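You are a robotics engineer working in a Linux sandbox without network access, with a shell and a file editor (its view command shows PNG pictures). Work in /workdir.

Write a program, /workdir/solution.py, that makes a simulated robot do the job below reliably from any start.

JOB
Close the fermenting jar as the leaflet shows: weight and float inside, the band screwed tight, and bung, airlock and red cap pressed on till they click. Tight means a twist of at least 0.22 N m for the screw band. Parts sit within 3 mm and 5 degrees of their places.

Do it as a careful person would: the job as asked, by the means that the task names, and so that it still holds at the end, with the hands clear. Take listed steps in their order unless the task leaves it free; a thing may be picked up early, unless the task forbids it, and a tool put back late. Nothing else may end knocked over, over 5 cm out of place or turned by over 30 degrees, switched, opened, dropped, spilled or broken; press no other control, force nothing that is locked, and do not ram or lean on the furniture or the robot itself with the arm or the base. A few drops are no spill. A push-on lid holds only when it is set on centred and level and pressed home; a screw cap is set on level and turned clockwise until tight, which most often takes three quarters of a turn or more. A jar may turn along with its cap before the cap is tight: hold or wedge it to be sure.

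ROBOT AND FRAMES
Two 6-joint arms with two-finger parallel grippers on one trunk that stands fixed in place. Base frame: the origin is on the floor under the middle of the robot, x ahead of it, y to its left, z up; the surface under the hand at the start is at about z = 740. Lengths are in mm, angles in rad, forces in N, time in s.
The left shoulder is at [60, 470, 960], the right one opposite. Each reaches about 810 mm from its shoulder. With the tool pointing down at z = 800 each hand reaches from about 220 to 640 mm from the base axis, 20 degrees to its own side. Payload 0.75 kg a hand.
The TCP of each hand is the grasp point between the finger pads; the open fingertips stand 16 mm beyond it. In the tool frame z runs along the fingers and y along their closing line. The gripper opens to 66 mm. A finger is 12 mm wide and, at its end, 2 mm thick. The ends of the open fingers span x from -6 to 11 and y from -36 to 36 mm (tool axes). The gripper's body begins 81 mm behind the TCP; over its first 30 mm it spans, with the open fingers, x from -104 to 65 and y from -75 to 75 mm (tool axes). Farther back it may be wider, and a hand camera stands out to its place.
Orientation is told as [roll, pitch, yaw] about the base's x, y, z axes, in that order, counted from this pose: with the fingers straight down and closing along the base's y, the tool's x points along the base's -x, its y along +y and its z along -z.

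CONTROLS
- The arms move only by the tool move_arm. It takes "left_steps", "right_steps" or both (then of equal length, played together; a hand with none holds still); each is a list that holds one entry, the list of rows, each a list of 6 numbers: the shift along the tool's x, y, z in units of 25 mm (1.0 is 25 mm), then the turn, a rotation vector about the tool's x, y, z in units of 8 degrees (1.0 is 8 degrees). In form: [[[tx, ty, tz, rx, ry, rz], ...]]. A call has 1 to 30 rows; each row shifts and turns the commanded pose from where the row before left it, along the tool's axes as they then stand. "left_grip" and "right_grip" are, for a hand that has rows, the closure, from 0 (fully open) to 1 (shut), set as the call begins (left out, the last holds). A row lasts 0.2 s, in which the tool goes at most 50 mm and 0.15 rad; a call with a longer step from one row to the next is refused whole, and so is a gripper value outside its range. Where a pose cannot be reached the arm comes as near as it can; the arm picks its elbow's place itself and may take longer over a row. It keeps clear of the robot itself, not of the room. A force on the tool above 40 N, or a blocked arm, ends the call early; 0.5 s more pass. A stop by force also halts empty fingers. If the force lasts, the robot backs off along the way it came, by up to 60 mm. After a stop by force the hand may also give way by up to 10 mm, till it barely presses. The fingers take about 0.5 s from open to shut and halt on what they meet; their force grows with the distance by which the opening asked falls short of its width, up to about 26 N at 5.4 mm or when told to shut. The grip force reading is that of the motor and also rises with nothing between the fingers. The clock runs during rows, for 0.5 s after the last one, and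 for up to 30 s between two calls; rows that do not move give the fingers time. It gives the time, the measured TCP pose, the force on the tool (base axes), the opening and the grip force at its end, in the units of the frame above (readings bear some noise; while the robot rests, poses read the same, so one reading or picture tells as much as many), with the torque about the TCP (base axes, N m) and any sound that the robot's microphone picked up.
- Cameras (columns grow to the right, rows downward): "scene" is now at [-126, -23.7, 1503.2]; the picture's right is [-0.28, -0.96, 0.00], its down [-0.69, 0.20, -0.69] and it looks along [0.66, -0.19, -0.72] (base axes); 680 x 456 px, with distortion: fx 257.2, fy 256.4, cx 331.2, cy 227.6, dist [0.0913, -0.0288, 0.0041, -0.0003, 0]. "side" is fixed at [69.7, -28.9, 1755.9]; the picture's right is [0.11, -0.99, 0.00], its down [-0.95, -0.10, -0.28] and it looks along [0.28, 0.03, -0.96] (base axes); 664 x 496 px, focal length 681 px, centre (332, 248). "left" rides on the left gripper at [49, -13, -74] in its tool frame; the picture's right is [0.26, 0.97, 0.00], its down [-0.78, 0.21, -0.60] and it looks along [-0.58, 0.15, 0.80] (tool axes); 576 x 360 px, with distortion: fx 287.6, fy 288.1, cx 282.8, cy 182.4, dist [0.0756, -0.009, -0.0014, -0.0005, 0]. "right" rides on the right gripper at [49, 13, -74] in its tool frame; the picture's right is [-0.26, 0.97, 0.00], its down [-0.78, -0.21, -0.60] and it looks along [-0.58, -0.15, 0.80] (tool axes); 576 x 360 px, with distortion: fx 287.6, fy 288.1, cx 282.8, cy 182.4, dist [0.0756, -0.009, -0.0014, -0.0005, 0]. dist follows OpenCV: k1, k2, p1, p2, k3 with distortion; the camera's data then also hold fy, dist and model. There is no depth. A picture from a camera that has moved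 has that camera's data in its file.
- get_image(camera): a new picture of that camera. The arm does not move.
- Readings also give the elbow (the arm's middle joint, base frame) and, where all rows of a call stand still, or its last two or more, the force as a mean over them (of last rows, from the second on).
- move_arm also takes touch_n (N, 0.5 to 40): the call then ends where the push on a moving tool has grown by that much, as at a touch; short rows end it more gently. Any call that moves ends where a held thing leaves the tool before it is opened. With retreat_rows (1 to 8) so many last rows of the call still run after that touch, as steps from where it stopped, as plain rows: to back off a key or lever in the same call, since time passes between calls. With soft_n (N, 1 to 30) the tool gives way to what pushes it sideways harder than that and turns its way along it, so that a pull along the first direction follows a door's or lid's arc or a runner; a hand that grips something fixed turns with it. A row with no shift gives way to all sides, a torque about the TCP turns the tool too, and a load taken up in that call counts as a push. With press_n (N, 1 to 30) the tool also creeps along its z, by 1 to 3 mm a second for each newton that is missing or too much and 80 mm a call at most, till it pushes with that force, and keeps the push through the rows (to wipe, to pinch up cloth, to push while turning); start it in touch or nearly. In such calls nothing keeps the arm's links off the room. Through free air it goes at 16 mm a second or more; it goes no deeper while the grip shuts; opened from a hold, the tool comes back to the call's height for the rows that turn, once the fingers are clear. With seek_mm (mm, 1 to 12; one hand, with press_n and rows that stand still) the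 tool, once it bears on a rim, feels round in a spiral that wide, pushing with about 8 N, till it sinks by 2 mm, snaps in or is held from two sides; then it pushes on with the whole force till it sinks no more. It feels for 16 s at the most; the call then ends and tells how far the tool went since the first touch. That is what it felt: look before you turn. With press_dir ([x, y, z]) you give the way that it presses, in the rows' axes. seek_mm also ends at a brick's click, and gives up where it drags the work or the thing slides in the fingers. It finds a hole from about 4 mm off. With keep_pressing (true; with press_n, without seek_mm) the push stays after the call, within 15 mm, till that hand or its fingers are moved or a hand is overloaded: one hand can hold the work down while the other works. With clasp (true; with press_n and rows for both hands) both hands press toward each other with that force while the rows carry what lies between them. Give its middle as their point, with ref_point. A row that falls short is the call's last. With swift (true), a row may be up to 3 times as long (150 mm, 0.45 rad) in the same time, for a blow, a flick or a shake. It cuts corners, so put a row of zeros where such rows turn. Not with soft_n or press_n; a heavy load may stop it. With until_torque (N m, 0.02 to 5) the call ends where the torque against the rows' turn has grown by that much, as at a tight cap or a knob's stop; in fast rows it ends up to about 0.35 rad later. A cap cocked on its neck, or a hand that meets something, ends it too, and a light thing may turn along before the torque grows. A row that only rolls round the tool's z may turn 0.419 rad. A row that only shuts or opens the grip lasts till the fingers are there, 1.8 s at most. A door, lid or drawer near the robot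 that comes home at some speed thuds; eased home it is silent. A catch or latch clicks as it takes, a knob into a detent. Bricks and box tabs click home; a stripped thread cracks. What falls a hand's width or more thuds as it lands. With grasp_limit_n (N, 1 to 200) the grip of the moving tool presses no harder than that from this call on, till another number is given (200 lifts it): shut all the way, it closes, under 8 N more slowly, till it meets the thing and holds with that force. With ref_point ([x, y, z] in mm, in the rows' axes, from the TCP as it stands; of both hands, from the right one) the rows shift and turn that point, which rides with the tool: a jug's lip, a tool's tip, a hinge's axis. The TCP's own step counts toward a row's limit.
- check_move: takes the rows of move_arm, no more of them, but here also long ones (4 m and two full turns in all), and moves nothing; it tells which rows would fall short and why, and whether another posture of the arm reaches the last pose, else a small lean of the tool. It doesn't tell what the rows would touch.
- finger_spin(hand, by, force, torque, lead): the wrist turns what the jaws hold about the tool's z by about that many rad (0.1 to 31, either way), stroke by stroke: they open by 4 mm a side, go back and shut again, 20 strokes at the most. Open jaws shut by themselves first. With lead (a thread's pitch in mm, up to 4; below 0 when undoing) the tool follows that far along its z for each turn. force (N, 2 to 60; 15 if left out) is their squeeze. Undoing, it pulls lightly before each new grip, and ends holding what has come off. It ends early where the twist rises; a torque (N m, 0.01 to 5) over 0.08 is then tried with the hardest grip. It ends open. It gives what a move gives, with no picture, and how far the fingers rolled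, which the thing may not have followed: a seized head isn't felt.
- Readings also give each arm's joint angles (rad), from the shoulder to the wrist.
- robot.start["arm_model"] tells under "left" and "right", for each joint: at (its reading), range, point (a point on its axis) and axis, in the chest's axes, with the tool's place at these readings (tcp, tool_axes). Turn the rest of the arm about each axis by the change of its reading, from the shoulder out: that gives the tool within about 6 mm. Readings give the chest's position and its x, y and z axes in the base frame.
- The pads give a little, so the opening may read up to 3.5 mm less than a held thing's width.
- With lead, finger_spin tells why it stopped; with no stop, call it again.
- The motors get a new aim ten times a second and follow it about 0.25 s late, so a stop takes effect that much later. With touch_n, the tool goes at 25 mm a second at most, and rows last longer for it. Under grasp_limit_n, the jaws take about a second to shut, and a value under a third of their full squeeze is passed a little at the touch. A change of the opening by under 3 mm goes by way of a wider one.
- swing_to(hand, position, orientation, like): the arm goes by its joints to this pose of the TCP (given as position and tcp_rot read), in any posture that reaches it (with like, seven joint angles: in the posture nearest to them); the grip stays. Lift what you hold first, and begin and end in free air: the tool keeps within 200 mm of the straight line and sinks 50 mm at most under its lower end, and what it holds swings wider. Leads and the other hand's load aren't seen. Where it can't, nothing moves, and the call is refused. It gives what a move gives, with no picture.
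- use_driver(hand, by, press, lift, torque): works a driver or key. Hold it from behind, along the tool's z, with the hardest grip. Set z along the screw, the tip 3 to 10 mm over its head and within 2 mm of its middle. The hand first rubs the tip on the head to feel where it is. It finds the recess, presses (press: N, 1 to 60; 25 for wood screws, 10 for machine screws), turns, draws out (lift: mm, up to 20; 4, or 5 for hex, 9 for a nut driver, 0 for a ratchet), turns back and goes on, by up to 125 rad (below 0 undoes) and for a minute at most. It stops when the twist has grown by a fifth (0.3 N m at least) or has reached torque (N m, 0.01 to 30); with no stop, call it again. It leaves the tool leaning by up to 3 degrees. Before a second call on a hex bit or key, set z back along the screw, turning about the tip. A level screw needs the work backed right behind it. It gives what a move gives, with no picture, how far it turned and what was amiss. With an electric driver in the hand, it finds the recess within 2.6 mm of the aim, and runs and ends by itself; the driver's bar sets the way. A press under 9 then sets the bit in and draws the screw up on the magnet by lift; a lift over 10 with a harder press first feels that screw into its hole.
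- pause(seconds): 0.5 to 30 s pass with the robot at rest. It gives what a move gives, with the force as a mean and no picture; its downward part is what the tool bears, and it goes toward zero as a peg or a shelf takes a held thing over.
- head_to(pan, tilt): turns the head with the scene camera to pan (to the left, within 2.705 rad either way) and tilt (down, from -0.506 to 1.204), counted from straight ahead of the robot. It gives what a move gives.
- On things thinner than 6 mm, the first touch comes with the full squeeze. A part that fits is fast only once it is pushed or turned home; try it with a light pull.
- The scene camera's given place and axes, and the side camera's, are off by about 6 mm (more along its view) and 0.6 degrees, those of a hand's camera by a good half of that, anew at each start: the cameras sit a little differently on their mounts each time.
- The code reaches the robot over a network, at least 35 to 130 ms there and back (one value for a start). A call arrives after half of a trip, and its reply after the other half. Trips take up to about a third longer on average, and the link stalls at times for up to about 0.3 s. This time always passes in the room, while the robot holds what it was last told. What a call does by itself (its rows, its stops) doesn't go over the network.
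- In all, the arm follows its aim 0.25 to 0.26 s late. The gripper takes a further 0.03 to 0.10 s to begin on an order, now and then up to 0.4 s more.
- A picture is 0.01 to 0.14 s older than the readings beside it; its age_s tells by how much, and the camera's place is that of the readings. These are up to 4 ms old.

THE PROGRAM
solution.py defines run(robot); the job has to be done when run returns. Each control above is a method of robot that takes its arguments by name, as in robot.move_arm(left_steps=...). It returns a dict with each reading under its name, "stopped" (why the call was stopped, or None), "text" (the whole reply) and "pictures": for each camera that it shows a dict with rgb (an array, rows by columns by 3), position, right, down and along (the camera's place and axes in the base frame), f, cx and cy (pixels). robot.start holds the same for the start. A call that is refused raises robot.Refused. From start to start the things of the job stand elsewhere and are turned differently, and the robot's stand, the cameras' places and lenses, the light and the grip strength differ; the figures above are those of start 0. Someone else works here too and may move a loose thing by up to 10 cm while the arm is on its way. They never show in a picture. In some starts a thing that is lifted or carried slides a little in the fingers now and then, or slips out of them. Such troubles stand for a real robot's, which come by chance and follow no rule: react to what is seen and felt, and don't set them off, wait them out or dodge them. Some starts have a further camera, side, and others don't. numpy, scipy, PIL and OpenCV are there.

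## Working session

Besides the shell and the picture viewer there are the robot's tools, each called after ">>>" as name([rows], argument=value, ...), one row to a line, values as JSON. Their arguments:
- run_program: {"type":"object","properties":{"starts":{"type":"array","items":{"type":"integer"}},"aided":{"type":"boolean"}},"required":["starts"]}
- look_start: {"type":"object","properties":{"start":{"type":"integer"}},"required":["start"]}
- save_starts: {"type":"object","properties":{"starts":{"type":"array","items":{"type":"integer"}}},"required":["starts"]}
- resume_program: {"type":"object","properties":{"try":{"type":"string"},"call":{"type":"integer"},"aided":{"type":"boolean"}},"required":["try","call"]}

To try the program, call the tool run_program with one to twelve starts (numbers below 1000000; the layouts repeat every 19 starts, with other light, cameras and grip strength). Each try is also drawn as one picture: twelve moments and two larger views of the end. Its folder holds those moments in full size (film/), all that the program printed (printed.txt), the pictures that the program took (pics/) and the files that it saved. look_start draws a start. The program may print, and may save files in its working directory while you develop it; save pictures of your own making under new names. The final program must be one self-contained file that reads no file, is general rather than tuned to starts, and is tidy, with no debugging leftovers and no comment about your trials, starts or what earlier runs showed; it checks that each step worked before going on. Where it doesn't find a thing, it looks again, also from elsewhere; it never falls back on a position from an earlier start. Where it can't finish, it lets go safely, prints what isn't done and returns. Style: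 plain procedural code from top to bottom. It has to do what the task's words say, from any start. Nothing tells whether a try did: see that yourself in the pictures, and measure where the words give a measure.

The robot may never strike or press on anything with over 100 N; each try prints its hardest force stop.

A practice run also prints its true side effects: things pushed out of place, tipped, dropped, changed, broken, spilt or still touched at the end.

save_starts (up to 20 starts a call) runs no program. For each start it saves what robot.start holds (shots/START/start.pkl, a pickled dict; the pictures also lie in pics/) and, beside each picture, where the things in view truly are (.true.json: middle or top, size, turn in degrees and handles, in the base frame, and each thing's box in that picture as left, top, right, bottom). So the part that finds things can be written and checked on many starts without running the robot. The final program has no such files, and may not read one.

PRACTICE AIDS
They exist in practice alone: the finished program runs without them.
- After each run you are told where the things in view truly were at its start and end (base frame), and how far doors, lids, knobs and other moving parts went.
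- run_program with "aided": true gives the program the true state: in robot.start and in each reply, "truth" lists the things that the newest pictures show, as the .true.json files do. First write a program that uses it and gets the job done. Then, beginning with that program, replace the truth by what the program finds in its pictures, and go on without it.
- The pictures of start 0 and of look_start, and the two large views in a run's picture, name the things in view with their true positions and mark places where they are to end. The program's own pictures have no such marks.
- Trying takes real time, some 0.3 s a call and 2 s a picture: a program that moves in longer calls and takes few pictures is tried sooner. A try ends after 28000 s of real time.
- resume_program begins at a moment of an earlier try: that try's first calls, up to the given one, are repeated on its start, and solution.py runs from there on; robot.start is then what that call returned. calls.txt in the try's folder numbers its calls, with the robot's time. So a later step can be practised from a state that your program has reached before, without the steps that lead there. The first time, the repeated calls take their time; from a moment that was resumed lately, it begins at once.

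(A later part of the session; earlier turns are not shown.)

```bash
cd /workdir && cat src/30_see.py src/40_calib.py
```

```text
# ---------------------------------------------------------------- pictures

def as_view(picture):
    u, _, v = np.linalg.svd(np.array([picture["right"], picture["down"], picture["along"]]).T)
    image = cv2.GaussianBlur(np.asarray(picture["rgb"], np.float32), (0, 0), 0.7)
    return {"place": np.array(picture["position"], float), "axes": u @ v, "image": image,
            "focal": np.array([picture["f"], picture.get("fy", picture["f"])]),
            "centre": np.array([picture["cx"], picture["cy"]]),
            "dist": np.array(picture.get("dist", np.zeros(5))), "tints": {}, "grain": grain(image),
            "free": np.pad(np.ones(np.subtract(image.shape[:2], 8), np.float32), 4)}


def look(hand):
    """A picture of a hand's camera, with the camera's calibrated pose."""
    view = as_view(call("get_image", camera=hand)["pictures"][hand])
    view["hand"] = hand
    view["arms"] = {each: (joints(each), float(reading(each, "grip_width"))) for each in SIDE}
    return locate_view(view)


def camera_pose(hand, q, offset, mount):
    place, axes = forward(hand, q + offset)
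    return {"place": place + axes @ mount["place"], "axes": axes @ mount["axes"]}


def locate_view(view):
    """Set the camera's pose from the calibration, and blank out the fingers of both hands."""
    own = view["hand"]
    view.update(camera_pose(own, view["arms"][own][0], arms[own]["offset"], arms[own]["mount"]))
    view["free"][4:-4, 4:-4] = 1
    height, width = view["free"].shape
    for hand, (q, opening) in view["arms"].items():
        place, axes = forward(hand, q + arms[hand]["offset"])
        for side in (1, -1):
            corners = place + finger_corners(opening, side, 1.55) @ axes.T
            if ((corners - view["place"]) @ view["axes"][:, 2]).min() > 10:
                pixels = project(view, corners)
                if hand == own:
                    pixels = np.vstack([pixels, [width * (side > 0), height]])
                hull = cv2.convexHull(np.round(pixels).astype(np.int32))
                cv2.fillConvexPoly(view["free"], hull, 0)
                cv2.polylines(view["free"], [hull], True, 0, 6)
    return view


def finger_corners(opening, side, length):
    """The corners of a fingertip and of a cut through the finger farther back, in tool axes."""
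    corners = np.vstack([FINGER[0], FINGER[0] + length * (FINGER[1] - FINGER[0])])
    return (corners + [0, opening / 2, 0]) * [1, side, 1]


def project(view, points):
    return lens(view, (points - view["place"]) @ view["axes"])


def lens(view, seen):
    k1, k2, p1, p2, k3 = view["dist"]
    depth = np.maximum(seen[..., 2], 1e-3)
    x, y = np.clip(seen[..., 0] / depth, -1.5, 1.5), np.clip(seen[..., 1] / depth, -1.1, 1.1)
    square = x * x + y * y
    gain = 1 + square * (k1 + square * (k2 + square * k3))
    bent = [x * gain + 2 * p1 * x * y + p2 * (square + 2 * x * x),
            y * gain + 2 * p2 * x * y + p1 * (square + 2 * y * y)]
    return np.stack(bent, axis=-1) * view["focal"] + view["centre"]


def sample(image, pixels, border=cv2.BORDER_CONSTANT):
    if not len(pixels):
        return np.zeros(pixels.shape[:-1] + image.shape[2:])
    grid = pixels.reshape(len(pixels), -1, 2).astype(np.float32)
    values = cv2.remap(image, grid, None, cv2.INTER_LINEAR, borderMode=border)
    return values.reshape(pixels.shape[:-1] + image.shape[2:])


def tint(view, colour):
    """How much each pixel has of a colour, whatever the exposure and the colour cast."""
    if not view["tints"]:
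        pixels = view["image"][::4, ::4].reshape(-1, 3) + 8
        pale = pixels[pixels[:, 2] >= np.percentile(pixels[:, 2], 70)]
        r, g, b = np.moveaxis((view["image"] + 8) / np.median(pale, axis=0), -1, 0)
        red, yellow, blue = (r - g) / (r + g), (g - b) / (g + b), (b - r) / (b + r + 0.25)
        view["tints"].update({
            "red": np.clip(3 * (red - yellow) - 0.4, 0, 1), "yellow": np.clip(2 * yellow - 3 * np.abs(red), 0, 1),
            "orange": np.clip(np.minimum(-3 * blue, 5 * yellow), 0, 2), "wood": np.clip(2 * (r - b), 0, 1.5),
            "blue": np.clip(3 * blue, 0, 1), "pale blue": np.clip(6 * blue, -2, 1.2),
            "white": np.clip(np.minimum(r, b), 0, 1.5), "black": np.clip(1.5 - 2 * np.maximum(r, b), 0, 1)})
    return view["tints"][colour]


def grain(image):
    """The direction of the edges as a doubled angle, of length 1 where an edge is clear."""
    dy, dx = np.gradient(cv2.GaussianBlur(image, (0, 0), 1.0), axis=(0, 1))
    power = (dx * dx + dy * dy).sum(axis=-1, keepdims=True) + 9
    return np.dstack([(dx * dx - dy * dy).sum(axis=-1), 2 * (dx * dy).sum(axis=-1)]) / power


def doubled(normals):
    return np.stack([normals[:, 0] ** 2 - normals[:, 1] ** 2, 2 * normals[:, 0] * normals[:, 1]], -1)


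def trace(view, points, tangents, outward):
    """Pixels of points on an outline, and the outline's outward normals in the picture."""
    pixels = project(view, points)
    along = unit(project(view, points + 0.1 * tangents) - pixels)
    normals = along[:, ::-1] * [1, -1]
    sense = ((project(view, points + 0.1 * outward) - pixels) * normals).sum(axis=1)
    return pixels, normals * np.where(sense < 0, -1, 1)[:, None]


def edges(image, pixels, normals, reach):
    """The edge near each pixel along its normal, with a weight. A grey image must fall outward."""
    steps = np.arange(-reach - 1, reach + 1.01, 0.5)
    lines = pixels[:, None] + steps[:, None] * normals[:, None]
    along = (normals[:, ::-1] * [1, -1])[:, None]
    values = sum(sample(image, lines + k * along, cv2.BORDER_REPLICATE) for k in (-1.5, 0, 1.5)) / 3
    fall = values[:, :-2] - values[:, 2:]
    fall = np.maximum(fall, 0) if image.ndim == 2 else np.linalg.norm(fall, axis=-1)
    before, here, after = fall[:, :-2], fall[:, 1:-1], fall[:, 2:]
    merit = (here >= before) * (here > after) * np.sqrt(here) * np.exp(-(steps[2:-2] / reach) ** 2)
    best = np.arange(len(pixels)), merit.argmax(axis=1)
    curve = np.minimum(before[best] - 2 * here[best] + after[best], -1e-6)
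    shift = steps[2:-2][best[1]] + 0.25 * np.clip((before[best] - after[best]) / curve, -1, 1)
    return pixels + shift[:, None] * normals, (merit[best] > 0) * np.clip((here[best] - 2.5) / 12, 0, 1)


def from_above(views, maps, z):
    """The mean of the views' maps over a level grid at height z, as far as it is seen."""
    total, count = 0.0, 0.1 * len(views)
    for view, values in zip(views, maps):
        pixels = project(view, np.dstack([GRID, np.broadcast_to(z, GRID.shape[:2])]))
        seen = sample(view["free"], pixels)
        total, count = total + seen * sample(values, pixels), count + seen
    return (total / count).astype(np.float32)


# ---------------------------------------------------------------- calibration on the board

def find_board():
    """Find the wooden board roughly with the head's camera, turning the head if need be."""
    span = np.arange(-45, 46) * GRID_STEP
    cells = np.dstack(np.meshgrid(span, span, indexing="ij"))
    for pan in (0.0, -0.4, 0.4):
        call("head_to", pan=pan, tilt=0.9)
        view = as_view(call("get_image", camera="scene")["pictures"]["scene"])
        wood = from_above([view], [np.minimum(tint(view, "wood"), 0.9)], TABLE_Z + BOARD[2])
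        guesses = []
        for yaw in np.arange(0, np.pi, 0.04):
            beyond = (np.abs(cells @ about(2, yaw)[:2, :2]) - BOARD[:2] / 2).max(axis=-1)
            score = cv2.filter2D(wood, -1, contrast_kernel(beyond, 24))
            guesses.append((score.max(), *GRID.reshape(-1, 2)[score.argmax()], yaw))
        if max(guesses)[0] > 0.2:
            board["pose"] = np.array(max(guesses)[1:])
            return
    raise RuntimeError("the parts board was not found")


def contrast_kernel(beyond, rim):
    """Weights that compare the inside of a shape with a rim around it."""
    inside, around = beyond < 0, (beyond > 0) & (beyond < rim)
    return (inside / inside.sum() - around / around.sum()).astype(np.float32)


def beyond_board(points):
    """Distance outside the board's edge, below 0 on the board."""
    local = (np.asarray(points)[..., :2] - board["pose"][:2]) @ about(2, board["pose"][2])[:2, :2]
    over = np.abs(local) - BOARD[:2] / 2
    return np.linalg.norm(np.maximum(over, 0), axis=-1) + np.minimum(over.max(axis=-1), 0)


def ground(points):
    return TABLE_Z + BOARD[2] * (beyond_board(points) < 0)


def on_board(view, board_pose):
    """The view with its camera's pose counted from the board."""
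    axes = about(2, board_pose[2])
    return dict(view, place=(view["place"] - at_height(board_pose, TABLE_Z)) @ axes, axes=axes.T @ view["axes"])


def board_outline(view):
    """Where the wood meets the background: lower edges on the near sides, upper ones on the far."""
    lines = []
    for k in range(4):
        outward, along = about(2, k * np.pi / 2).T[:2]
        middle = outward * BOARD / 2
        middle[2] = 0.0 if (view["place"] - middle) @ outward > 0 else BOARD[2]
        lines += [(middle + t * along * BOARD, along, outward) for t in np.linspace(-0.47, 0.47, 25)]
    return np.moveaxis(lines, 1, 0)


def finger_outline(opening):
    lines = []
    for side in (1, -1):
        corners = finger_corners(opening, side, 1.0)
        for a, b, last in ((0, 4, 0.8), (2, 6, 0.8), (1, 2, 0.8)):
            along, outward = corners[b] - corners[a], corners[[a, b]].mean(axis=0) - corners.mean(axis=0)
            lines += [(corners[a] + t * along, unit(along), unit(outward)) for t in np.linspace(0.15, last, 30)]
    return np.moveaxis(lines, 1, 0)


def swivel(view, wood):
    """The view turned so that the board's outline falls on the edges of the wood."""
    outline = board_outline(view)
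    normals = trace(view, *outline)[1]
    slope = np.dstack(np.gradient(cv2.GaussianBlur(wood, (0, 0), 4))[::-1])
    slope *= view["free"][..., None] / (np.linalg.norm(slope, axis=-1, keepdims=True) + 3)
    span = np.arange(-0.2, 0.201, 0.0125)
    turns = turn(np.stack(np.meshgrid(span, span, np.arange(-0.12, 0.13, 0.04)), -1).reshape(-1, 3))
    pixels = lens(view, (outline[0] - view["place"]) @ view["axes"] @ turns)
    return dict(view, axes=view["axes"] @ turns[(sample(slope, pixels) * normals).sum(axis=(1, 2)).argmin()])


def calibrate(views):
    """Fit joint offsets, camera mounts and the board's pose to the edges of board and fingers."""
    spread = np.r_[30, 30, 0.1, np.tile(np.repeat([0.04, 0.04, 4.0, 0.007], 3), 2)]
    woods = [90 * tint(view, "wood") for view in views]
    steady = {}
    for hand in SIDE:
        own = [view for view in views if view["hand"] == hand]
        dark = -np.mean([view["image"].max(axis=-1) for view in own], axis=0)
        steady[hand] = own[0], dark, finger_outline(np.mean([view["arms"][hand][1] for view in own]))

    def model(x):
        change = x * spread
        fitted = {hand: {"offset": arms[hand]["offset"] + part[:6],
                         "mount": {"place": arms[hand]["mount"]["place"] + part[6:9],
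                                   "axes": turn(part[9:]) @ arms[hand]["mount"]["axes"]}}
                  for hand, part in zip(SIDE, change[3:].reshape(2, 12))}
        return board["pose"] + change[:3], fitted

    def cameras(x):
        board_pose, fitted = model(x)
        poses = [camera_pose(v["hand"], v["arms"][v["hand"]][0], **fitted[v["hand"]]) for v in views]
        return ([on_board(dict(view, **each), board_pose) for view, each in zip(views, poses)]
                + [dict(steady[hand][0], **fitted[hand]["mount"]) for hand in SIDE])

    def misses(x, matches):
        return [((project(view, points) - found) * normals).sum(axis=1)
                for view, (points, found, normals) in zip(cameras(x), matches)]

    x = np.zeros(len(spread))
    for number, reach in enumerate((20, 12, 8, 5, 3, 3)):
        matches, weights = [], []
        for k, view in enumerate(cameras(x)):
            if k < len(views):
                view = swivel(view, woods[k]) if number == 0 else view
                image, outline = woods[k], board_outline(view)
            else:
                image, outline = steady[view["hand"]][1:]
            pixels, normals = trace(view, *outline)
            found, weight = edges(image, pixels, normals, reach)
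            matches.append((outline[0], found, normals))
            weights.append(weight * (sample(view["free"], found) if k < len(views) else 1))
        weight = trust = np.concatenate(weights)
        for _ in range(3):
            x = least_squares(lambda x: np.r_[np.concatenate(misses(x, matches)) * trust / 2, x], x, max_nfev=2).x
            miss = np.concatenate(misses(x, matches))
            trust = weight / np.hypot(1, 5 * miss / reach)
    if np.mean((np.abs(miss) < 1.5) * weight) < 0.3:
        return False
    board["pose"], fitted = model(x)
    for hand in SIDE:
        arms[hand].update(fitted[hand])
    return True
```

```bash
cd /workdir && cat src/50_parts.py src/60_plan.py
```

```text
# ---------------------------------------------------------------- finding and measuring the parts

def body(name, foot, axis=UP, slack=(5.0, 1.5, 0.005)):
    """A part's supposed pose. The slack tells how far it may be off sideways, upward and in tilt."""
    return {"name": name, "foot": np.array(foot, float), "axis": np.array(axis, float), "slack": slack}


def size(name):
    """Radius and height."""
    return np.max(PROFILE[name], axis=0)


def girth(name):
    """The heights between which the part is widest."""
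    levels = [z for r, z in PROFILE[name] if r > size(name)[0] - 3]
    return min(levels), max(levels)


def toppled(part):
    return part["axis"][2] < 0.97


def on_jar(part):
    return part["foot"][2] > TABLE_Z + 90


def bulk(part):
    """The top's middle and the radius of an upright cylinder that holds the part."""
    radius, height = (JAR_RADIUS, JAR_HEIGHT) if part["name"] == "jar" else size(part["name"])
    slant = np.hypot(*part["axis"][:2])
    middle = part["foot"] + height / 2 * part["axis"]
    return middle + (height / 2 * abs(part["axis"][2]) + radius * slant) * UP, max(radius, height / 2 * slant)


def hides(part, points, eye):
    """Which points the part hides from the eye."""
    rays = points[:, None] + unit(eye - points)[:, None] * np.arange(1.5, 90, 1.2)[:, None] - part["foot"]
    z = rays @ part["axis"]
    r = np.sqrt(np.maximum((rays * rays).sum(axis=-1) - z * z, 0)) + 0.1
    profile = PROFILE[part["name"]]
    inside = np.zeros(r.shape, bool)
    for (r0, z0), (r1, z1) in zip(profile, profile[1:] + profile[:1]):
        if z0 != z1:
            inside ^= ((z0 > z) != (z1 > z)) & (r < r0 + (z - z0) * (r1 - r0) / (z1 - z0))
    return inside.any(axis=1)


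def outline(part, eye, others=()):
    """Points, tangents and outward directions along the edges of the part that the eye sees."""
    height = (eye - part["foot"]) @ part["axis"]
    toward = eye - part["foot"] - height * part["axis"]
    distance = np.linalg.norm(toward)
    frame = np.array([unit(toward), np.cross(part["axis"], unit(toward)), part["axis"]])
    corners = np.array(PROFILE[part["name"]], float)
    sides = np.roll(corners, -1, axis=0) - corners
    normals = unit(sides[:, ::-1] * [1, -1])
    lines = []
    for k, (r, z) in enumerate(corners):
        for angle in np.linspace(0, 2 * np.pi, int(2.5 * r), endpoint=False):
            facing = normals[[k - 1, k]] @ [distance * np.cos(angle) - r, height - z] > 0
            if facing.sum() == 1 or (facing.all() and part["name"] not in GLASSY and normals[k - 1] @ normals[k] < 0.5):
                lines.append((angle, (r, 0, z), (0, 1, 0), np.insert(normals[k - 1] + normals[k], 1, 0)))
        if sides[k, 1] > 4 and sides[k, 0] == 0 and r < 0.9 * distance:
            lines += [(sense * np.arccos(r / distance), (r, 0, level), UP, (1, 0, 0))
                      for sense in (1, -1) for level in np.arange(z + 1.5, z + sides[k, 1] - 1, 2.0)]
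    turns = turn(np.outer([line[0] for line in lines], UP))
    points, tangents, outward = np.einsum("nij,nkj->kni", turns, np.array([line[1:] for line in lines])) @ frame
    points = points + part["foot"]
    solids = [part] + [other for other in others if other["name"] not in (part["name"], "airlock")]
    seen = ~np.any([hides(solid, points, eye) for solid in solids], axis=0) & (points[:, 2] > ground(points) - 5)
    return points[seen], tangents[seen], outward[seen]


def drawn(view, part, others=()):
    """The part's outline as far as the picture shows it: points, pixels and normals."""
    points, tangents, outward = outline(part, view["place"], others)
    pixels, normals = trace(view, points, tangents, outward)
    seen = sample(view["free"], pixels) > 0.9
    return points[seen], pixels[seen], normals[seen]


def plate(view, name):
    """The image in which a part's edges are sought."""
    return GLASSY[name] * tint(view, COLOUR[name]) if name in GLASSY else view["image"]


def likeness(view, part, reach, others=()):
    """How well the part's outline fits the picture when it is shifted by up to reach pixels."""
    points, tangents, outward = outline(part, view["place"], others)
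    pixels, normals = trace(view, points, tangents, outward)
    if part["name"] in GLASSY:
        slope = -np.dstack(np.gradient(cv2.GaussianBlur(plate(view, part["name"]), (0, 0), 1.2))[::-1])
        field = slope / np.hypot(np.linalg.norm(slope, axis=-1, keepdims=True), 2.0)
    else:
        field, normals = view["grain"], doubled(normals)
    field = np.pad(field * view["free"][..., None], ((2 * reach + 1,) * 2, (2 * reach + 1,) * 2, (0, 0)))
    total = np.zeros((2 * reach + 1, 2 * reach + 1), np.float32)
    corners = np.clip(np.round(pixels).astype(int) + reach + 1, 0, np.array(field.shape[1::-1]) - len(total))
    for (x, y), normal in zip(corners, normals):
        total += field[y:y + len(total), x:x + len(total)] @ normal
    return total / (len(points) + 10)


def search(views, parts, span, rise=0.0, others=()):
    """The parts shifted together to where they fit the views best, within span sideways and rise upward."""
    across, upward = np.arange(-span, span + 0.1, 0.5), np.arange(-rise, rise + 0.1, 0.5)
    shifts = np.stack(np.meshgrid(across, across, upward), axis=-1)
    score = -0.1 * (np.linalg.norm(shifts, axis=-1) / span) ** 2
    for view in views:
        for part in parts:
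            if len(drawn(view, part, [*parts, *others])[0]) > 15:
                middle = part["foot"] + size(part["name"])[1] / 2 * part["axis"]
                moves = project(view, middle + shifts) - project(view, middle)
                reach = int(min(np.abs(moves).max(), 100)) + 2
                fits = likeness(view, part, reach, [*parts, *others])
                score = score + sample(fits + cv2.dilate(fits, None), moves + reach)
    return [dict(part, foot=part["foot"] + shifts.reshape(-1, 3)[score.argmax()], score=score.max()) for part in parts]


def ranked(views, guesses, span, rise=0.0, others=()):
    """Several guesses at one part, each shifted to where it fits, the best first."""
    found = [search(views, [guess], span, rise, others)[0] for guess in guesses]
    return sorted(found, key=lambda part: -part["score"])


def fit(views, parts, joined=0):
    """Fit parts to the edges in the views; so many first parts may also shift as one. The first
    camera counts as exact, the others may be a little off. Each part gets its share of matched edges."""
    parts, given, views = [dict(part) for part in parts], views, [dict(view) for view in views]
    slacks = [np.repeat([*part["slack"], 0.2], [2, 1, 2, 1]) for part in parts]
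    spread = np.r_[np.ravel(slacks), np.zeros(3), np.full(3 * len(views) - 3, 2.0)]
    together = np.zeros((len(spread), 3))
    together[:6 * joined] = np.tile(np.eye(6, 3) * [5, 5, 1.5], (joined, 1))
    basis = np.c_[np.diag(spread), together]
    total = np.zeros(basis.shape[1])
    for reach in (4, 3, 2.5, 2):
        rows, misses, weights, owners = [np.zeros((0, len(spread)))], [], [], []
        for i, view in enumerate(views):
            for j, part in enumerate(parts):
                points, pixels, normals = drawn(view, part, parts)
                if len(points) < 8:
                    continue
                found, weight = edges(plate(view, part["name"]), pixels, normals, reach)
                slope = np.array([((project(view, points + 0.1 * step) - pixels) * normals).sum(axis=1) * 10
                                  for step in np.eye(3)]).T
                row = np.zeros((len(points), len(spread)))
                row[:, 6 * j:6 * j + 6] = np.c_[slope, np.cross(points - part["foot"], slope)]
                row[:, 6 * len(parts) + 3 * i:][:, :3] = -slope
                rows.append(row)
                misses += list(((found - pixels) * normals).sum(axis=1))
                weights += list(weight)
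                owners += [j] * len(points)
        rows, misses, weights, owners = np.vstack(rows) @ basis, np.array(misses), np.array(weights), np.array(owners)
        left = 0.3 * misses
        for _ in range(6):
            trust = weights / (1 + (4 * left / reach) ** 2) / EDGE_DOUBT
            step = np.linalg.solve((rows.T * trust) @ rows + np.eye(len(total)), (rows.T * trust) @ misses - total)
            left = misses - rows @ step
        total += step
        part_changes, view_changes = np.split(basis @ step, [6 * len(parts)])
        matched = np.minimum(2 * weights, 1) * (np.abs(left) < 1)
        for j, (part, change) in enumerate(zip(parts, part_changes.reshape(-1, 6))):
            part.update(foot=part["foot"] + change[:3], axis=turn(change[3:]) @ part["axis"],
                        match=matched[owners == j].sum() / ((owners == j).sum() + 10))
        for view, change in zip(views, view_changes.reshape(-1, 3)):
            view["place"] = view["place"] + change
    for old, new in zip(given, views):
        old["drift"] = new["place"] - old["place"]
    return parts


def candidates(views, name, fallen, count):
    """The spots where the views agree that something of the part's colour and size rests, with their scores."""
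    radius = size(name)[0]
    low, high = [min(radius, 16)] * 2 if fallen else girth(name)
    spots = np.dstack([GRID, ground(GRID)]).astype(np.float32)
    total, sightings = 0.0, 1.0
    for view in views:
        away = unit((spots - view["place"]) * [1, 1, 0])
        across = np.cross(UP, away)
        rims = [(-away, low, -1), (away, high, 1), (across, (low + high) / 2, 0), (-across, (low + high) / 2, 0)]
        colour, contrasts, seen = np.maximum(tint(view, COLOUR[name]), -0.2), [], 1.0
        for outward, z, rise in rims:
            inner, outer = (project(view, spots + (radius + gap) * outward + (z + gap * rise) * UP)
                            for gap in ((-5, 16) if fallen else (-3, 5)))
            contrasts.append(sample(colour, inner) - sample(colour, outer))
            seen = seen * sample(view["free"], inner) * sample(view["free"], outer)
        total, sightings = total + seen * np.sort(contrasts, axis=0)[:3].mean(axis=0), sightings + seen
    score, found = total / sightings, []
    for _ in range(count):
        found.append((spots.reshape(-1, 3)[score.argmax()], score.max()))
        score[apart(GRID, found[-1][0]) < 25] = -9
    return [(spot, colour) for spot, colour in found if colour > 0.12]


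def resting(name, spot, axis):
    """The part with its axis that way, resting at that spot of the table or the board."""
    lowest = min(z * axis[2] - r * np.hypot(*axis[:2]) for r, z in PROFILE[name])
    foot = spot - lowest * UP - np.mean(girth(name)) * at_height(axis, 0)
    return body(name, foot, axis, (5.0, 1.5, 0.02 if name in SLENDER else 0.1))


def postures(name, spot, fallen):
    """The ways in which the part may stand at that spot, or those in which it may lie or lean there."""
    if not fallen:
        in_hole = name in ("bung", "airlock") and spot[2] > TABLE_Z
        return [body(name, spot - depth * UP) for depth in (0, STEM)[:1 + in_hole]]
    if name in SLENDER:
        axes = [about(2, k * np.pi / 8)[0] for k in range(16)] + [-UP] * (name == "bung")
    else:
        axes = [about(2, k * np.pi / 6) @ about(1, tilt) @ UP for k in range(12) for tilt in (0.4, 0.75)]
    return [resting(name, spot, axis) for axis in axes]


def recognise(views, guesses):
    """The best of several guesses at one part, fitted to the views."""
    return max((fit(views, [part])[0] for part in ranked(views, guesses, 12)[:3]), key=lambda part: part["match"])


def find(views, name):
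    """The part where the views show it, or None. One that was seen before may be there still, or have fallen."""
    found = []
    if name in things:
        found.append(dict(recognise(views, [things[name], seated(name)] if on_jar(things[name]) else [things[name]]), colour=0.2))
    for fallen in (False, True)[:1 + (name in things and name != "jar")]:
        found += [dict(recognise(views, postures(name, spot, fallen)), colour=colour)
                  for spot, colour in candidates(views, name, fallen, 5 - 2 * fallen)]
    least = 0.3 if name == "airlock" else 0.55
    found = [part for part in found if part["match"] > least + max(0.28 - part["colour"], 0)]
    return max(found, key=lambda part: part["match"] + part["colour"], default=None)



# ---------------------------------------------------------------- choosing hands and the jar's place

def level(name):
    """Height of a seated part's foot over the jar's foot."""
    if name == "jar":
        return 0.0
    return level(SEAT[name][0]) + SEAT[name][1] - THREAD_TRAVEL * (name == "band" and "screwing" in done)


def fitted():
    return [name for name in ORDER if name in done]


def loose():
    return [name for name in ORDER if name not in done]


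def stack(without=None):
    """The jar and the parts on it, as they ought to stand."""
    foot = at_height(things["jar"]["foot"], TABLE_Z)
    return [body("jar", foot, slack=(0.5, 0.5, 0.003))] + [
        body(name, foot + level(name) * UP, slack=(SEAT[name][3], 0.7, SEAT[name][4]))
        for name in fitted() if name != without]


def stack_top(names):
    return TABLE_Z + max([JAR_HEIGHT] + [level(name) + size(name)[1] for name in names])


def spare_reach(hand, places, z, lean):
    """How far the arm is from being too straight or too folded with its fingertips there."""
    length = WRIST + TIP[2]
    wrist = np.hypot(apart(places, SHOULDER[hand]) - length * np.sin(lean), z + length * np.cos(lean) - SHOULDER[hand][2])
    return np.minimum(590 - wrist, wrist - 175)


def hand_points(hand, name, tip, lean, roll=0.0):
    """Points of the gripper's body, then of its fingers, as it takes that thing with its fingertips there."""
    flanks = np.vstack([np.linspace(*finger_corners(GRASP[name][2], 1, length)[[4, 7]], 3) for length in np.arange(0, 2.1, 0.4)])
    place, axes = forward(hand, inverse(hand, tip, lean, roll))
    return place + np.vstack([HAND] + [flanks * [1, across, 1] for across in np.linspace(-1, 1, 5)]) @ axes.T


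def room(points, places, radius, top):
    """The gap between the hand's points and upright cylinders standing at those places."""
    return np.maximum(apart(np.asarray(places)[..., None, :], points) - radius, points[:, 2] - top).min(axis=-1)


def comfort(gap):
    """The worth of a gap: little more beyond 20 mm, and far less when it is about to close."""
    return np.minimum(gap, 20) + 15 + 4 * np.minimum(gap - 3, 0)


def neighbours(name, points):
    """The gap between those points and each other loose part."""
    bulks = {other: bulk(things[other]) for other in loose() if other != name}
    return {other: room(points, top, radius, top[2]) for other, (top, radius) in bulks.items()}


def ease_at(hand, name, tip, lean, roll=0.0):
    """The least of the spare reach and of the room round the hand while it holds that thing there.
    The far side of the table, where the leaflet stands, is left alone."""
    points = hand_points(hand, name, tip, lean, roll)
    gaps = [(points[:, 2] - ground(points))[:len(HAND)].min() - 10, max(tip[0] + 110, 540) - points[:, 0].max()]
    return comfort(min(spare_reach(hand, tip, tip[2] + 50, lean) - 10, *gaps, *neighbours(name, points).values()))


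def grasp_point(part):
    return part["foot"] + (GRASP[part["name"]][0] + 3) * part["axis"]


def ways(part, places):
    """How easily each hand, lean and roll brings the part to a jar at each of those places.
    A toppled part that the hand could not hold upright must be laid down anew, and even that has a limit."""
    name, tip, ease = part["name"], grasp_point(part), {}
    top = stack_top(ORDER[:ORDER.index(name)])
    for hand in SIDE:
        for rank, lean in enumerate(TOPPLED_LEANS if toppled(part) else STEEP_LEANS if name == "weight" else LEANS):
            x, y, z = part["axis"] @ forward(hand, inverse(hand, tip, lean))[1]
            roll, erect = float(np.clip(np.arctan2(-y, -x), -2.9, 2.9)), np.arctan2(np.hypot(x, y), -z)
            at_jar = np.minimum(spare_reach(hand, places, top + GRASP[name][0] + 20, min(erect, FLATTEST_LEAN)) - 10,
                                room(hand_points(hand, name, tip, lean, roll), places, JAR_RADIUS, top) - 5 + 99 * on_jar(part))
            cost = (1.5 * rank + 30 * abs(np.sin(lean) * np.sin(roll)) + 35 * (erect > FLATTEST_LEAN) + 200 * (erect > 2.5)
                    + 60 * max(STRAIGHT_WRIST - abs(inverse(hand, tip + 15 * UP, lean)[4]), 0)
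                    + 8 * missed_grasps.count((name, hand, lean)))
            ease[hand, lean, roll] = np.minimum(ease_at(hand, name, tip, lean, roll), comfort(at_jar)) - cost
    return ease


def best_way(name):
    ease = ways(things[name], things["jar"]["foot"])
    return max(ease, key=ease.get)


def in_the_way(name):
    """A taller part that leaves the fingers no room to take this one, or None."""
    hand, lean, roll = best_way(name)
    gaps = neighbours(name, hand_points(hand, name, grasp_point(things[name]), lean, roll))
    return next((other for other in gaps if gaps[other] < 2 and bulk(things[other])[0][2] > bulk(things[name])[0][2]), None)


def screwing_ease(hand, places):
    return comfort(spare_reach(hand, places, TABLE_Z + JAR_HEIGHT + 25, 0.0) - 20)


def hurdle(places, gap, without=None):
    """Height of the loose parts that stand within that gap of those places."""
    bulks = [bulk(things[name]) for name in loose() if name != without]
    return np.max([0 * places[..., 0]] + [(top[2] - TABLE_Z) * (apart(places, top) < radius + gap) for top, radius in bulks], axis=0)


def jar_room(places):
    """The gap between a jar at those places and the board or the nearest loose part."""
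    gaps = [apart(places, top) - radius for top, radius in (bulk(things[name]) for name in loose())]
    return np.min([beyond_board(places), *gaps], axis=0) - JAR_RADIUS


def detours(jar, places):
    """For each place, the bend by way of which the jar gets there round the things, and that way's length.
    A narrow way counts as longer."""
    bends = (jar + places) / 2 + np.multiply.outer([0, 30, -30, 60, -60, 90, -90], unit(places - jar)[:, ::-1] * [1, -1])
    gaps = jar_room(np.vstack([np.linspace(jar, bends, 10), np.linspace(bends, places, 10)])).min(axis=0)
    free = (gaps > min(jar_room(jar) - 2, 16)) & (bends[..., 0] >= places[:, 0].min())
    lengths = np.where(free, 2 * apart(bends, jar) + 4 * np.maximum(28 - gaps, 0), np.inf)
    return bends[lengths.argmin(axis=0), np.arange(len(places))], lengths.min(axis=0)


def work_area(step, margin):
    """Places from the board to the jar, and so on the table, with a margin to either side."""
    jar, middle = things["jar"]["foot"][:2], board["pose"][:2]
    corners = np.array([jar + [0, 60 + margin], middle - [60, margin], middle + [60 + margin / 2, 300]])
    places = GRID[::step, ::step].reshape(-1, 2)
    return places[((places > corners.min(axis=0)) & (places < corners.max(axis=0))).all(axis=1)]


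def free_spot(hand):
    """Foot, lean and roll with which the hand puts its part down so that it is easily picked up again."""
    name, erect, jar = held(hand), upright(hand, 0)[0], things["jar"]["foot"]
    attitudes = [(erect, 0.0)] if erect < 1 or name not in SLENDER else [(erect - np.pi / 2, 0.0), (np.pi / 2 - erect, np.copysign(2.9, attitude(hand)[1]))]
    places = work_area(5, 110)
    places = places[(np.abs(beyond_board(places)) > 38) & (apart(places, jar) > 90) & (hurdle(places, 50, name) == 0)]
    choices = [(-np.inf, things[name]["foot"], *attitudes[0])]
    for spot in np.c_[places, ground(places)] if name != "jar" else ():
        for lean, roll in attitudes:
            part = resting(name, spot, forward(hand, inverse(hand, spot, lean, roll))[1] @ arms[hand]["load"]["axis"])
            points = hand_points(hand, name, grasp_point(part), lean, roll)
            ease = min(ease_at(hand, name, grasp_point(part), lean, roll), max(ways(part, jar).values()) + 8,
                       comfort(room(points, jar, JAR_RADIUS, stack_top(fitted())) - 5))
            choices.append((ease - 0.02 * apart(spot, board["pose"]), part["foot"], lean, roll))
    return max(choices, key=lambda choice: choice[0])[1:]


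def best_place():
    """The route to where the jar should stand for the remaining steps, and the hand and lean that take it there.
    Once it holds parts, it is moved only for a good reason."""
    jar, places = things["jar"]["foot"][:2], work_area(2, 0)
    places = np.vstack([jar, places[(jar_room(places) > 18) & (apart(places, jar) > 25)]])
    bends, lengths = detours(jar, places)
    eases = [np.max(list(ways(things[name], places).values()), axis=0) for name in loose()]
    if "screwing" not in done:
        eases.append(np.maximum(*[screwing_ease(hand, places) for hand in SIDE]))
    merit = np.min(eases, axis=0) + 0.3 * np.mean(eases, axis=0) - 0.04 * lengths
    choices = [(merit[0] + (30 if fitted() else 8), [], None, None)]
    for k in np.argsort(-merit[1:])[:100] + 1:
        route = [bends[k], places[k]]
        for hand in SIDE:
            for lean in (0.8,) if "airlock" in done else (0.5, 0.65, 0.8):
                ease = min(ease_at(hand, "jar", at_height(each, TABLE_Z + GRASP["jar"][0]), lean) for each in [jar, *route])
                cost = 2 * max(20 - ease, 0) + lean + apart(jar, SHOULDER[hand]) / 1000
                choices.append((merit[k] - cost, route, hand, lean))
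    return max(choices, key=lambda choice: choice[0])[1:]
```

```bash
cd /workdir && cat src/70_look.py src/90_run.py
```

```text
# ---------------------------------------------------------------- getting about and looking

def ahead(hand, point):
    return unit((point - SHOULDER[hand]) * [1, 1, 0])


def within_reach(hand, point, lean, roll=0.0, ref=TIP):
    """The point, drawn back toward the shoulder as far as need be."""
    nearer = [point - back * ahead(hand, point) for back in range(0, 300, 5)]
    return next((each for each in nearer if reaches(hand, each, lean, roll, ref, bend=0.4)), point)


def travel(hand, point, lean, roll=0.0, ref=TIP, **options):
    """Bring the tool's lowest point ref there, by way of a height at which it clears the things.
    Large leads mean that the motors' aim has drifted, so it is set anew."""
    if (np.abs(arms[hand]["lead"].mean(axis=0)) > 0.7 * LEAD_RANGE).any():
        arms[hand]["lead"] *= 0
        swing(hand, planar(hand, where(hand), TIP))
    here, old = where(hand, ref), attitude(hand)
    near_jar = "jar" in lost or apart(np.linspace(here, point, 20), things["jar"]["foot"]).min() < 170
    height = stack_top(fitted()) + 30 if near_jar else TABLE_Z + 125
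    if apart(here, point) > 50 or abs(roll - old[1]) > 0.6:
        if here[2] < height - 12:
            move(hand, within_reach(hand, at_height(here, height), *old, ref), *old, ref, step=30)
        if point[2] < height - 12:
            move(hand, within_reach(hand, at_height(point, height), lean, roll, ref), lean, roll, ref, step=40, **options)
    move(hand, within_reach(hand, point, lean, roll, ref), lean, roll, ref, step=30, **options)


def rise(hand, by, **options):
    """Lift straight up, the first bit of the way without the elbow."""
    target = where(hand) + by * UP
    nudge(hand, min(by, 25) * UP, **options)
    if where(hand)[2] < target[2] - 8:
        move(hand, within_reach(hand, target, *attitude(hand)), *attitude(hand), **options)


def park(hand):
    if np.linalg.norm(where(hand) - park_place(hand)) > 30:
        travel(hand, park_place(hand), 0.2)


def watch(hand, distance=170, also=()):
    """Set the hand beside the jar so that its camera sees the parts on it."""
    point = at_height(things["jar"]["foot"], stack_top([*fitted(), *also]) + 30)
    point -= distance * ahead(hand, point)
    if np.linalg.norm(where(hand) - point) > 20:
        travel(hand, point, 0.5, opening=FULL_OPENING)


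def make_way(hand, point):
    """Park the other arm if it is near the way on which this hand goes there."""
    way = np.linspace(SHOULDER[hand], point + 40 * ahead(hand, point), 30)
    if apart(way[:, None], np.linspace(SHOULDER[OTHER[hand]], where(OTHER[hand]), 30)).min() < 200:
        park(OTHER[hand])


def gaze(hand, target, lean, roll, height):
    """Views of the target with the fingertips at that height: one, or none if it is out of reach."""
    camera = arms[hand]["mount"]["place"]
    sight = np.array([-0.38, -0.1 * SIDE[hand], 0.92])
    for each in sorted(np.arange(-0.4, 0.95, 0.05), key=lambda other: abs(other - lean)):
        upward = (about(1, -each) @ DOWN @ about(2, roll))[2]
        ref = camera + sight * (target[2] - height - upward @ (camera - TIP)) / (upward @ sight)
        place, axes = forward(hand, inverse(hand, target, each, roll, ref))
        tip = place + axes @ TIP
        if reaches(hand, target, each, roll, ref) and 170 < tip[0] < 470 and apart(tip, SHOULDER[hand]) > 270:
            travel(hand, tip, each, roll, opening=None if held(hand) else FULL_OPENING)
            return [look(hand)]
    return []


def get_bearings():
    """Calibrate both arms on the board, and find the things in the same pictures."""
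    for hand in SIDE:
        swing(hand, inverse(hand, park_place(hand), 0.2))
    find_board()
    views = []
    for hand, side in SIDE.items():
        for lean, roll, height in ((0.45, 1.3, 960), (0.0, 0.8, 1000), (0.25, 0.1, 930),
                                   (0.6, -0.3, 930), (0.35, -1.3, 990), (-0.1, -0.6, 950)):
            views += gaze(hand, at_height(board["pose"], TABLE_Z + BOARD[2]), lean, side * roll, height)
        park(hand)
    if not calibrate(views):
        raise RuntimeError("the arms could not be calibrated on the board")
    survey([locate_view(view) for view in views])


def survey(views):
    """Find the lost things: in these views, then round where they last were, then all over the table."""
    targets = [things[name]["foot"] + [*shift, 0] for name in lost if name in things for shift in NEARBY]
    targets += [at_height(board["pose"], TABLE_Z + 40) + [*shift, 0] for shift in ALL_OVER]
    for target in [None, *targets]:
        for hand in SIDE if target is not None else ():
            park(OTHER[hand])
            views = views + gaze(hand, target, 0.2, 0.0, max(stack_top(fitted()) + 50, 960))
        for name in list(lost) if views else ():
            if part := find(views, name):
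                things[name] = part
                lost.remove(name)
        if not lost:
            return
    raise RuntimeError(f"not found: {', '.join(lost)}")


def lose(name):
    """Note that a thing has to be looked for, and give up what was being done."""
    if name not in lost:
        lost.append(name)
    raise RuntimeError(f"the {name} is not where it should be")


def load(hand):
    """The part in the hand, where the readings put it."""
    place, axes = pose(hand)
    held = arms[hand]["load"]
    tilt = {"bung": 0.005, "cap": 0.007, "airlock": 0.06}.get(held["name"], 0.02)
    return body(held["name"], place + axes @ held["foot"], axes @ held["axis"], (3.0, 3.0, tilt))


def keep_load(hand, part):
    place, axes = pose(hand)
    arms[hand]["load"] = body(part["name"], (part["foot"] - place) @ axes, part["axis"] @ axes)


def observe(hand, guesses=()):
    """Measure the jar with its parts, and a further part for which there are guesses, with both
    hands' cameras. This also refines the small gap between the two arms' calibrations."""
    views = [look(hand), look(OTHER[hand])]
    views[1]["place"] = views[1]["place"] + SIDE[hand] * link["gap"]
    known = search(views, stack(guesses and guesses[0]["name"]), 16, 4, guesses[:1])
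    shift = at_height(known[0]["foot"] - things["jar"]["foot"], 0) * (not held(hand))
    extra = ranked(views, [dict(guess, foot=guess["foot"] + shift) for guess in guesses], 7, 7, known)[:1]
    parts = fit(views, known + extra, len(known))
    if max(part["match"] for part in parts[:len(known)]) < 0.4:
        lose("jar")
    things["jar"] = parts[0]
    link["gap"] = link["gap"] + 0.7 * SIDE[hand] * views[1]["drift"]
    return {part["name"]: part for part in parts}




# ---------------------------------------------------------------- the job

def wake(robot):
    link.update(robot=robot, reply=robot.start, clicks=0, pops=0, gap=np.zeros(3))
    link["bung in doubt"] = False
    for state in (board, things, done, missed_grasps):
        state.clear()
    lost[:] = ["jar", *ORDER]
    for hand in SIDE:
        arms[hand] = {"offset": np.zeros(6), "lead": np.zeros((2, 6)), "load": None, "aim": joints(hand)}
        (place, axes), view = pose(hand), as_view(robot.start["pictures"][hand])
        arms[hand]["mount"] = {"place": (view["place"] - place) @ axes, "axes": axes.T @ view["axes"]}


def withdraw(hand):
    """Bring the hand clear of the things; it keeps what it holds."""
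    if not held(hand) and reading(hand, "finger_force") > 2:
        grip(hand, FULL_OPENING)
    park(hand)


def take_stock():
    """After a trouble: look for what is lost, free the hands and see that all is within their reach."""
    for hand in SIDE:
        withdraw(hand)
    if "calibration" in done:
        survey([])
        for hand in filter(held, SIDE):
            set_down(hand)
        arrange_jar()


def do_step(step):
    if step == "calibration":
        get_bearings()
    elif step == "jar's place":
        arrange_jar()
    elif step == "screwing":
        screw_band()
    elif step not in done:
        fit_part(step)
    if step not in done:
        done.append(step)
    secure()


def succeeds(action, *arguments):
    """Do something, and report a trouble that stops it."""
    try:
        action(*arguments)
    except (RuntimeError, link["robot"].Refused) as trouble:
        print(f"Trouble: {trouble}")
        return False
    return True


def run(robot):
    wake(robot)
    for number, step in enumerate(STEPS):
        if not any((attempt == 0 or succeeds(take_stock)) and succeeds(do_step, step) for attempt in range(TRIES)):
            print(f"Not done: {', '.join(STEPS[number:])}")
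            break
    for hand in SIDE:
        if held(hand):
            succeeds(set_down, hand)
        succeeds(withdraw, hand)
```

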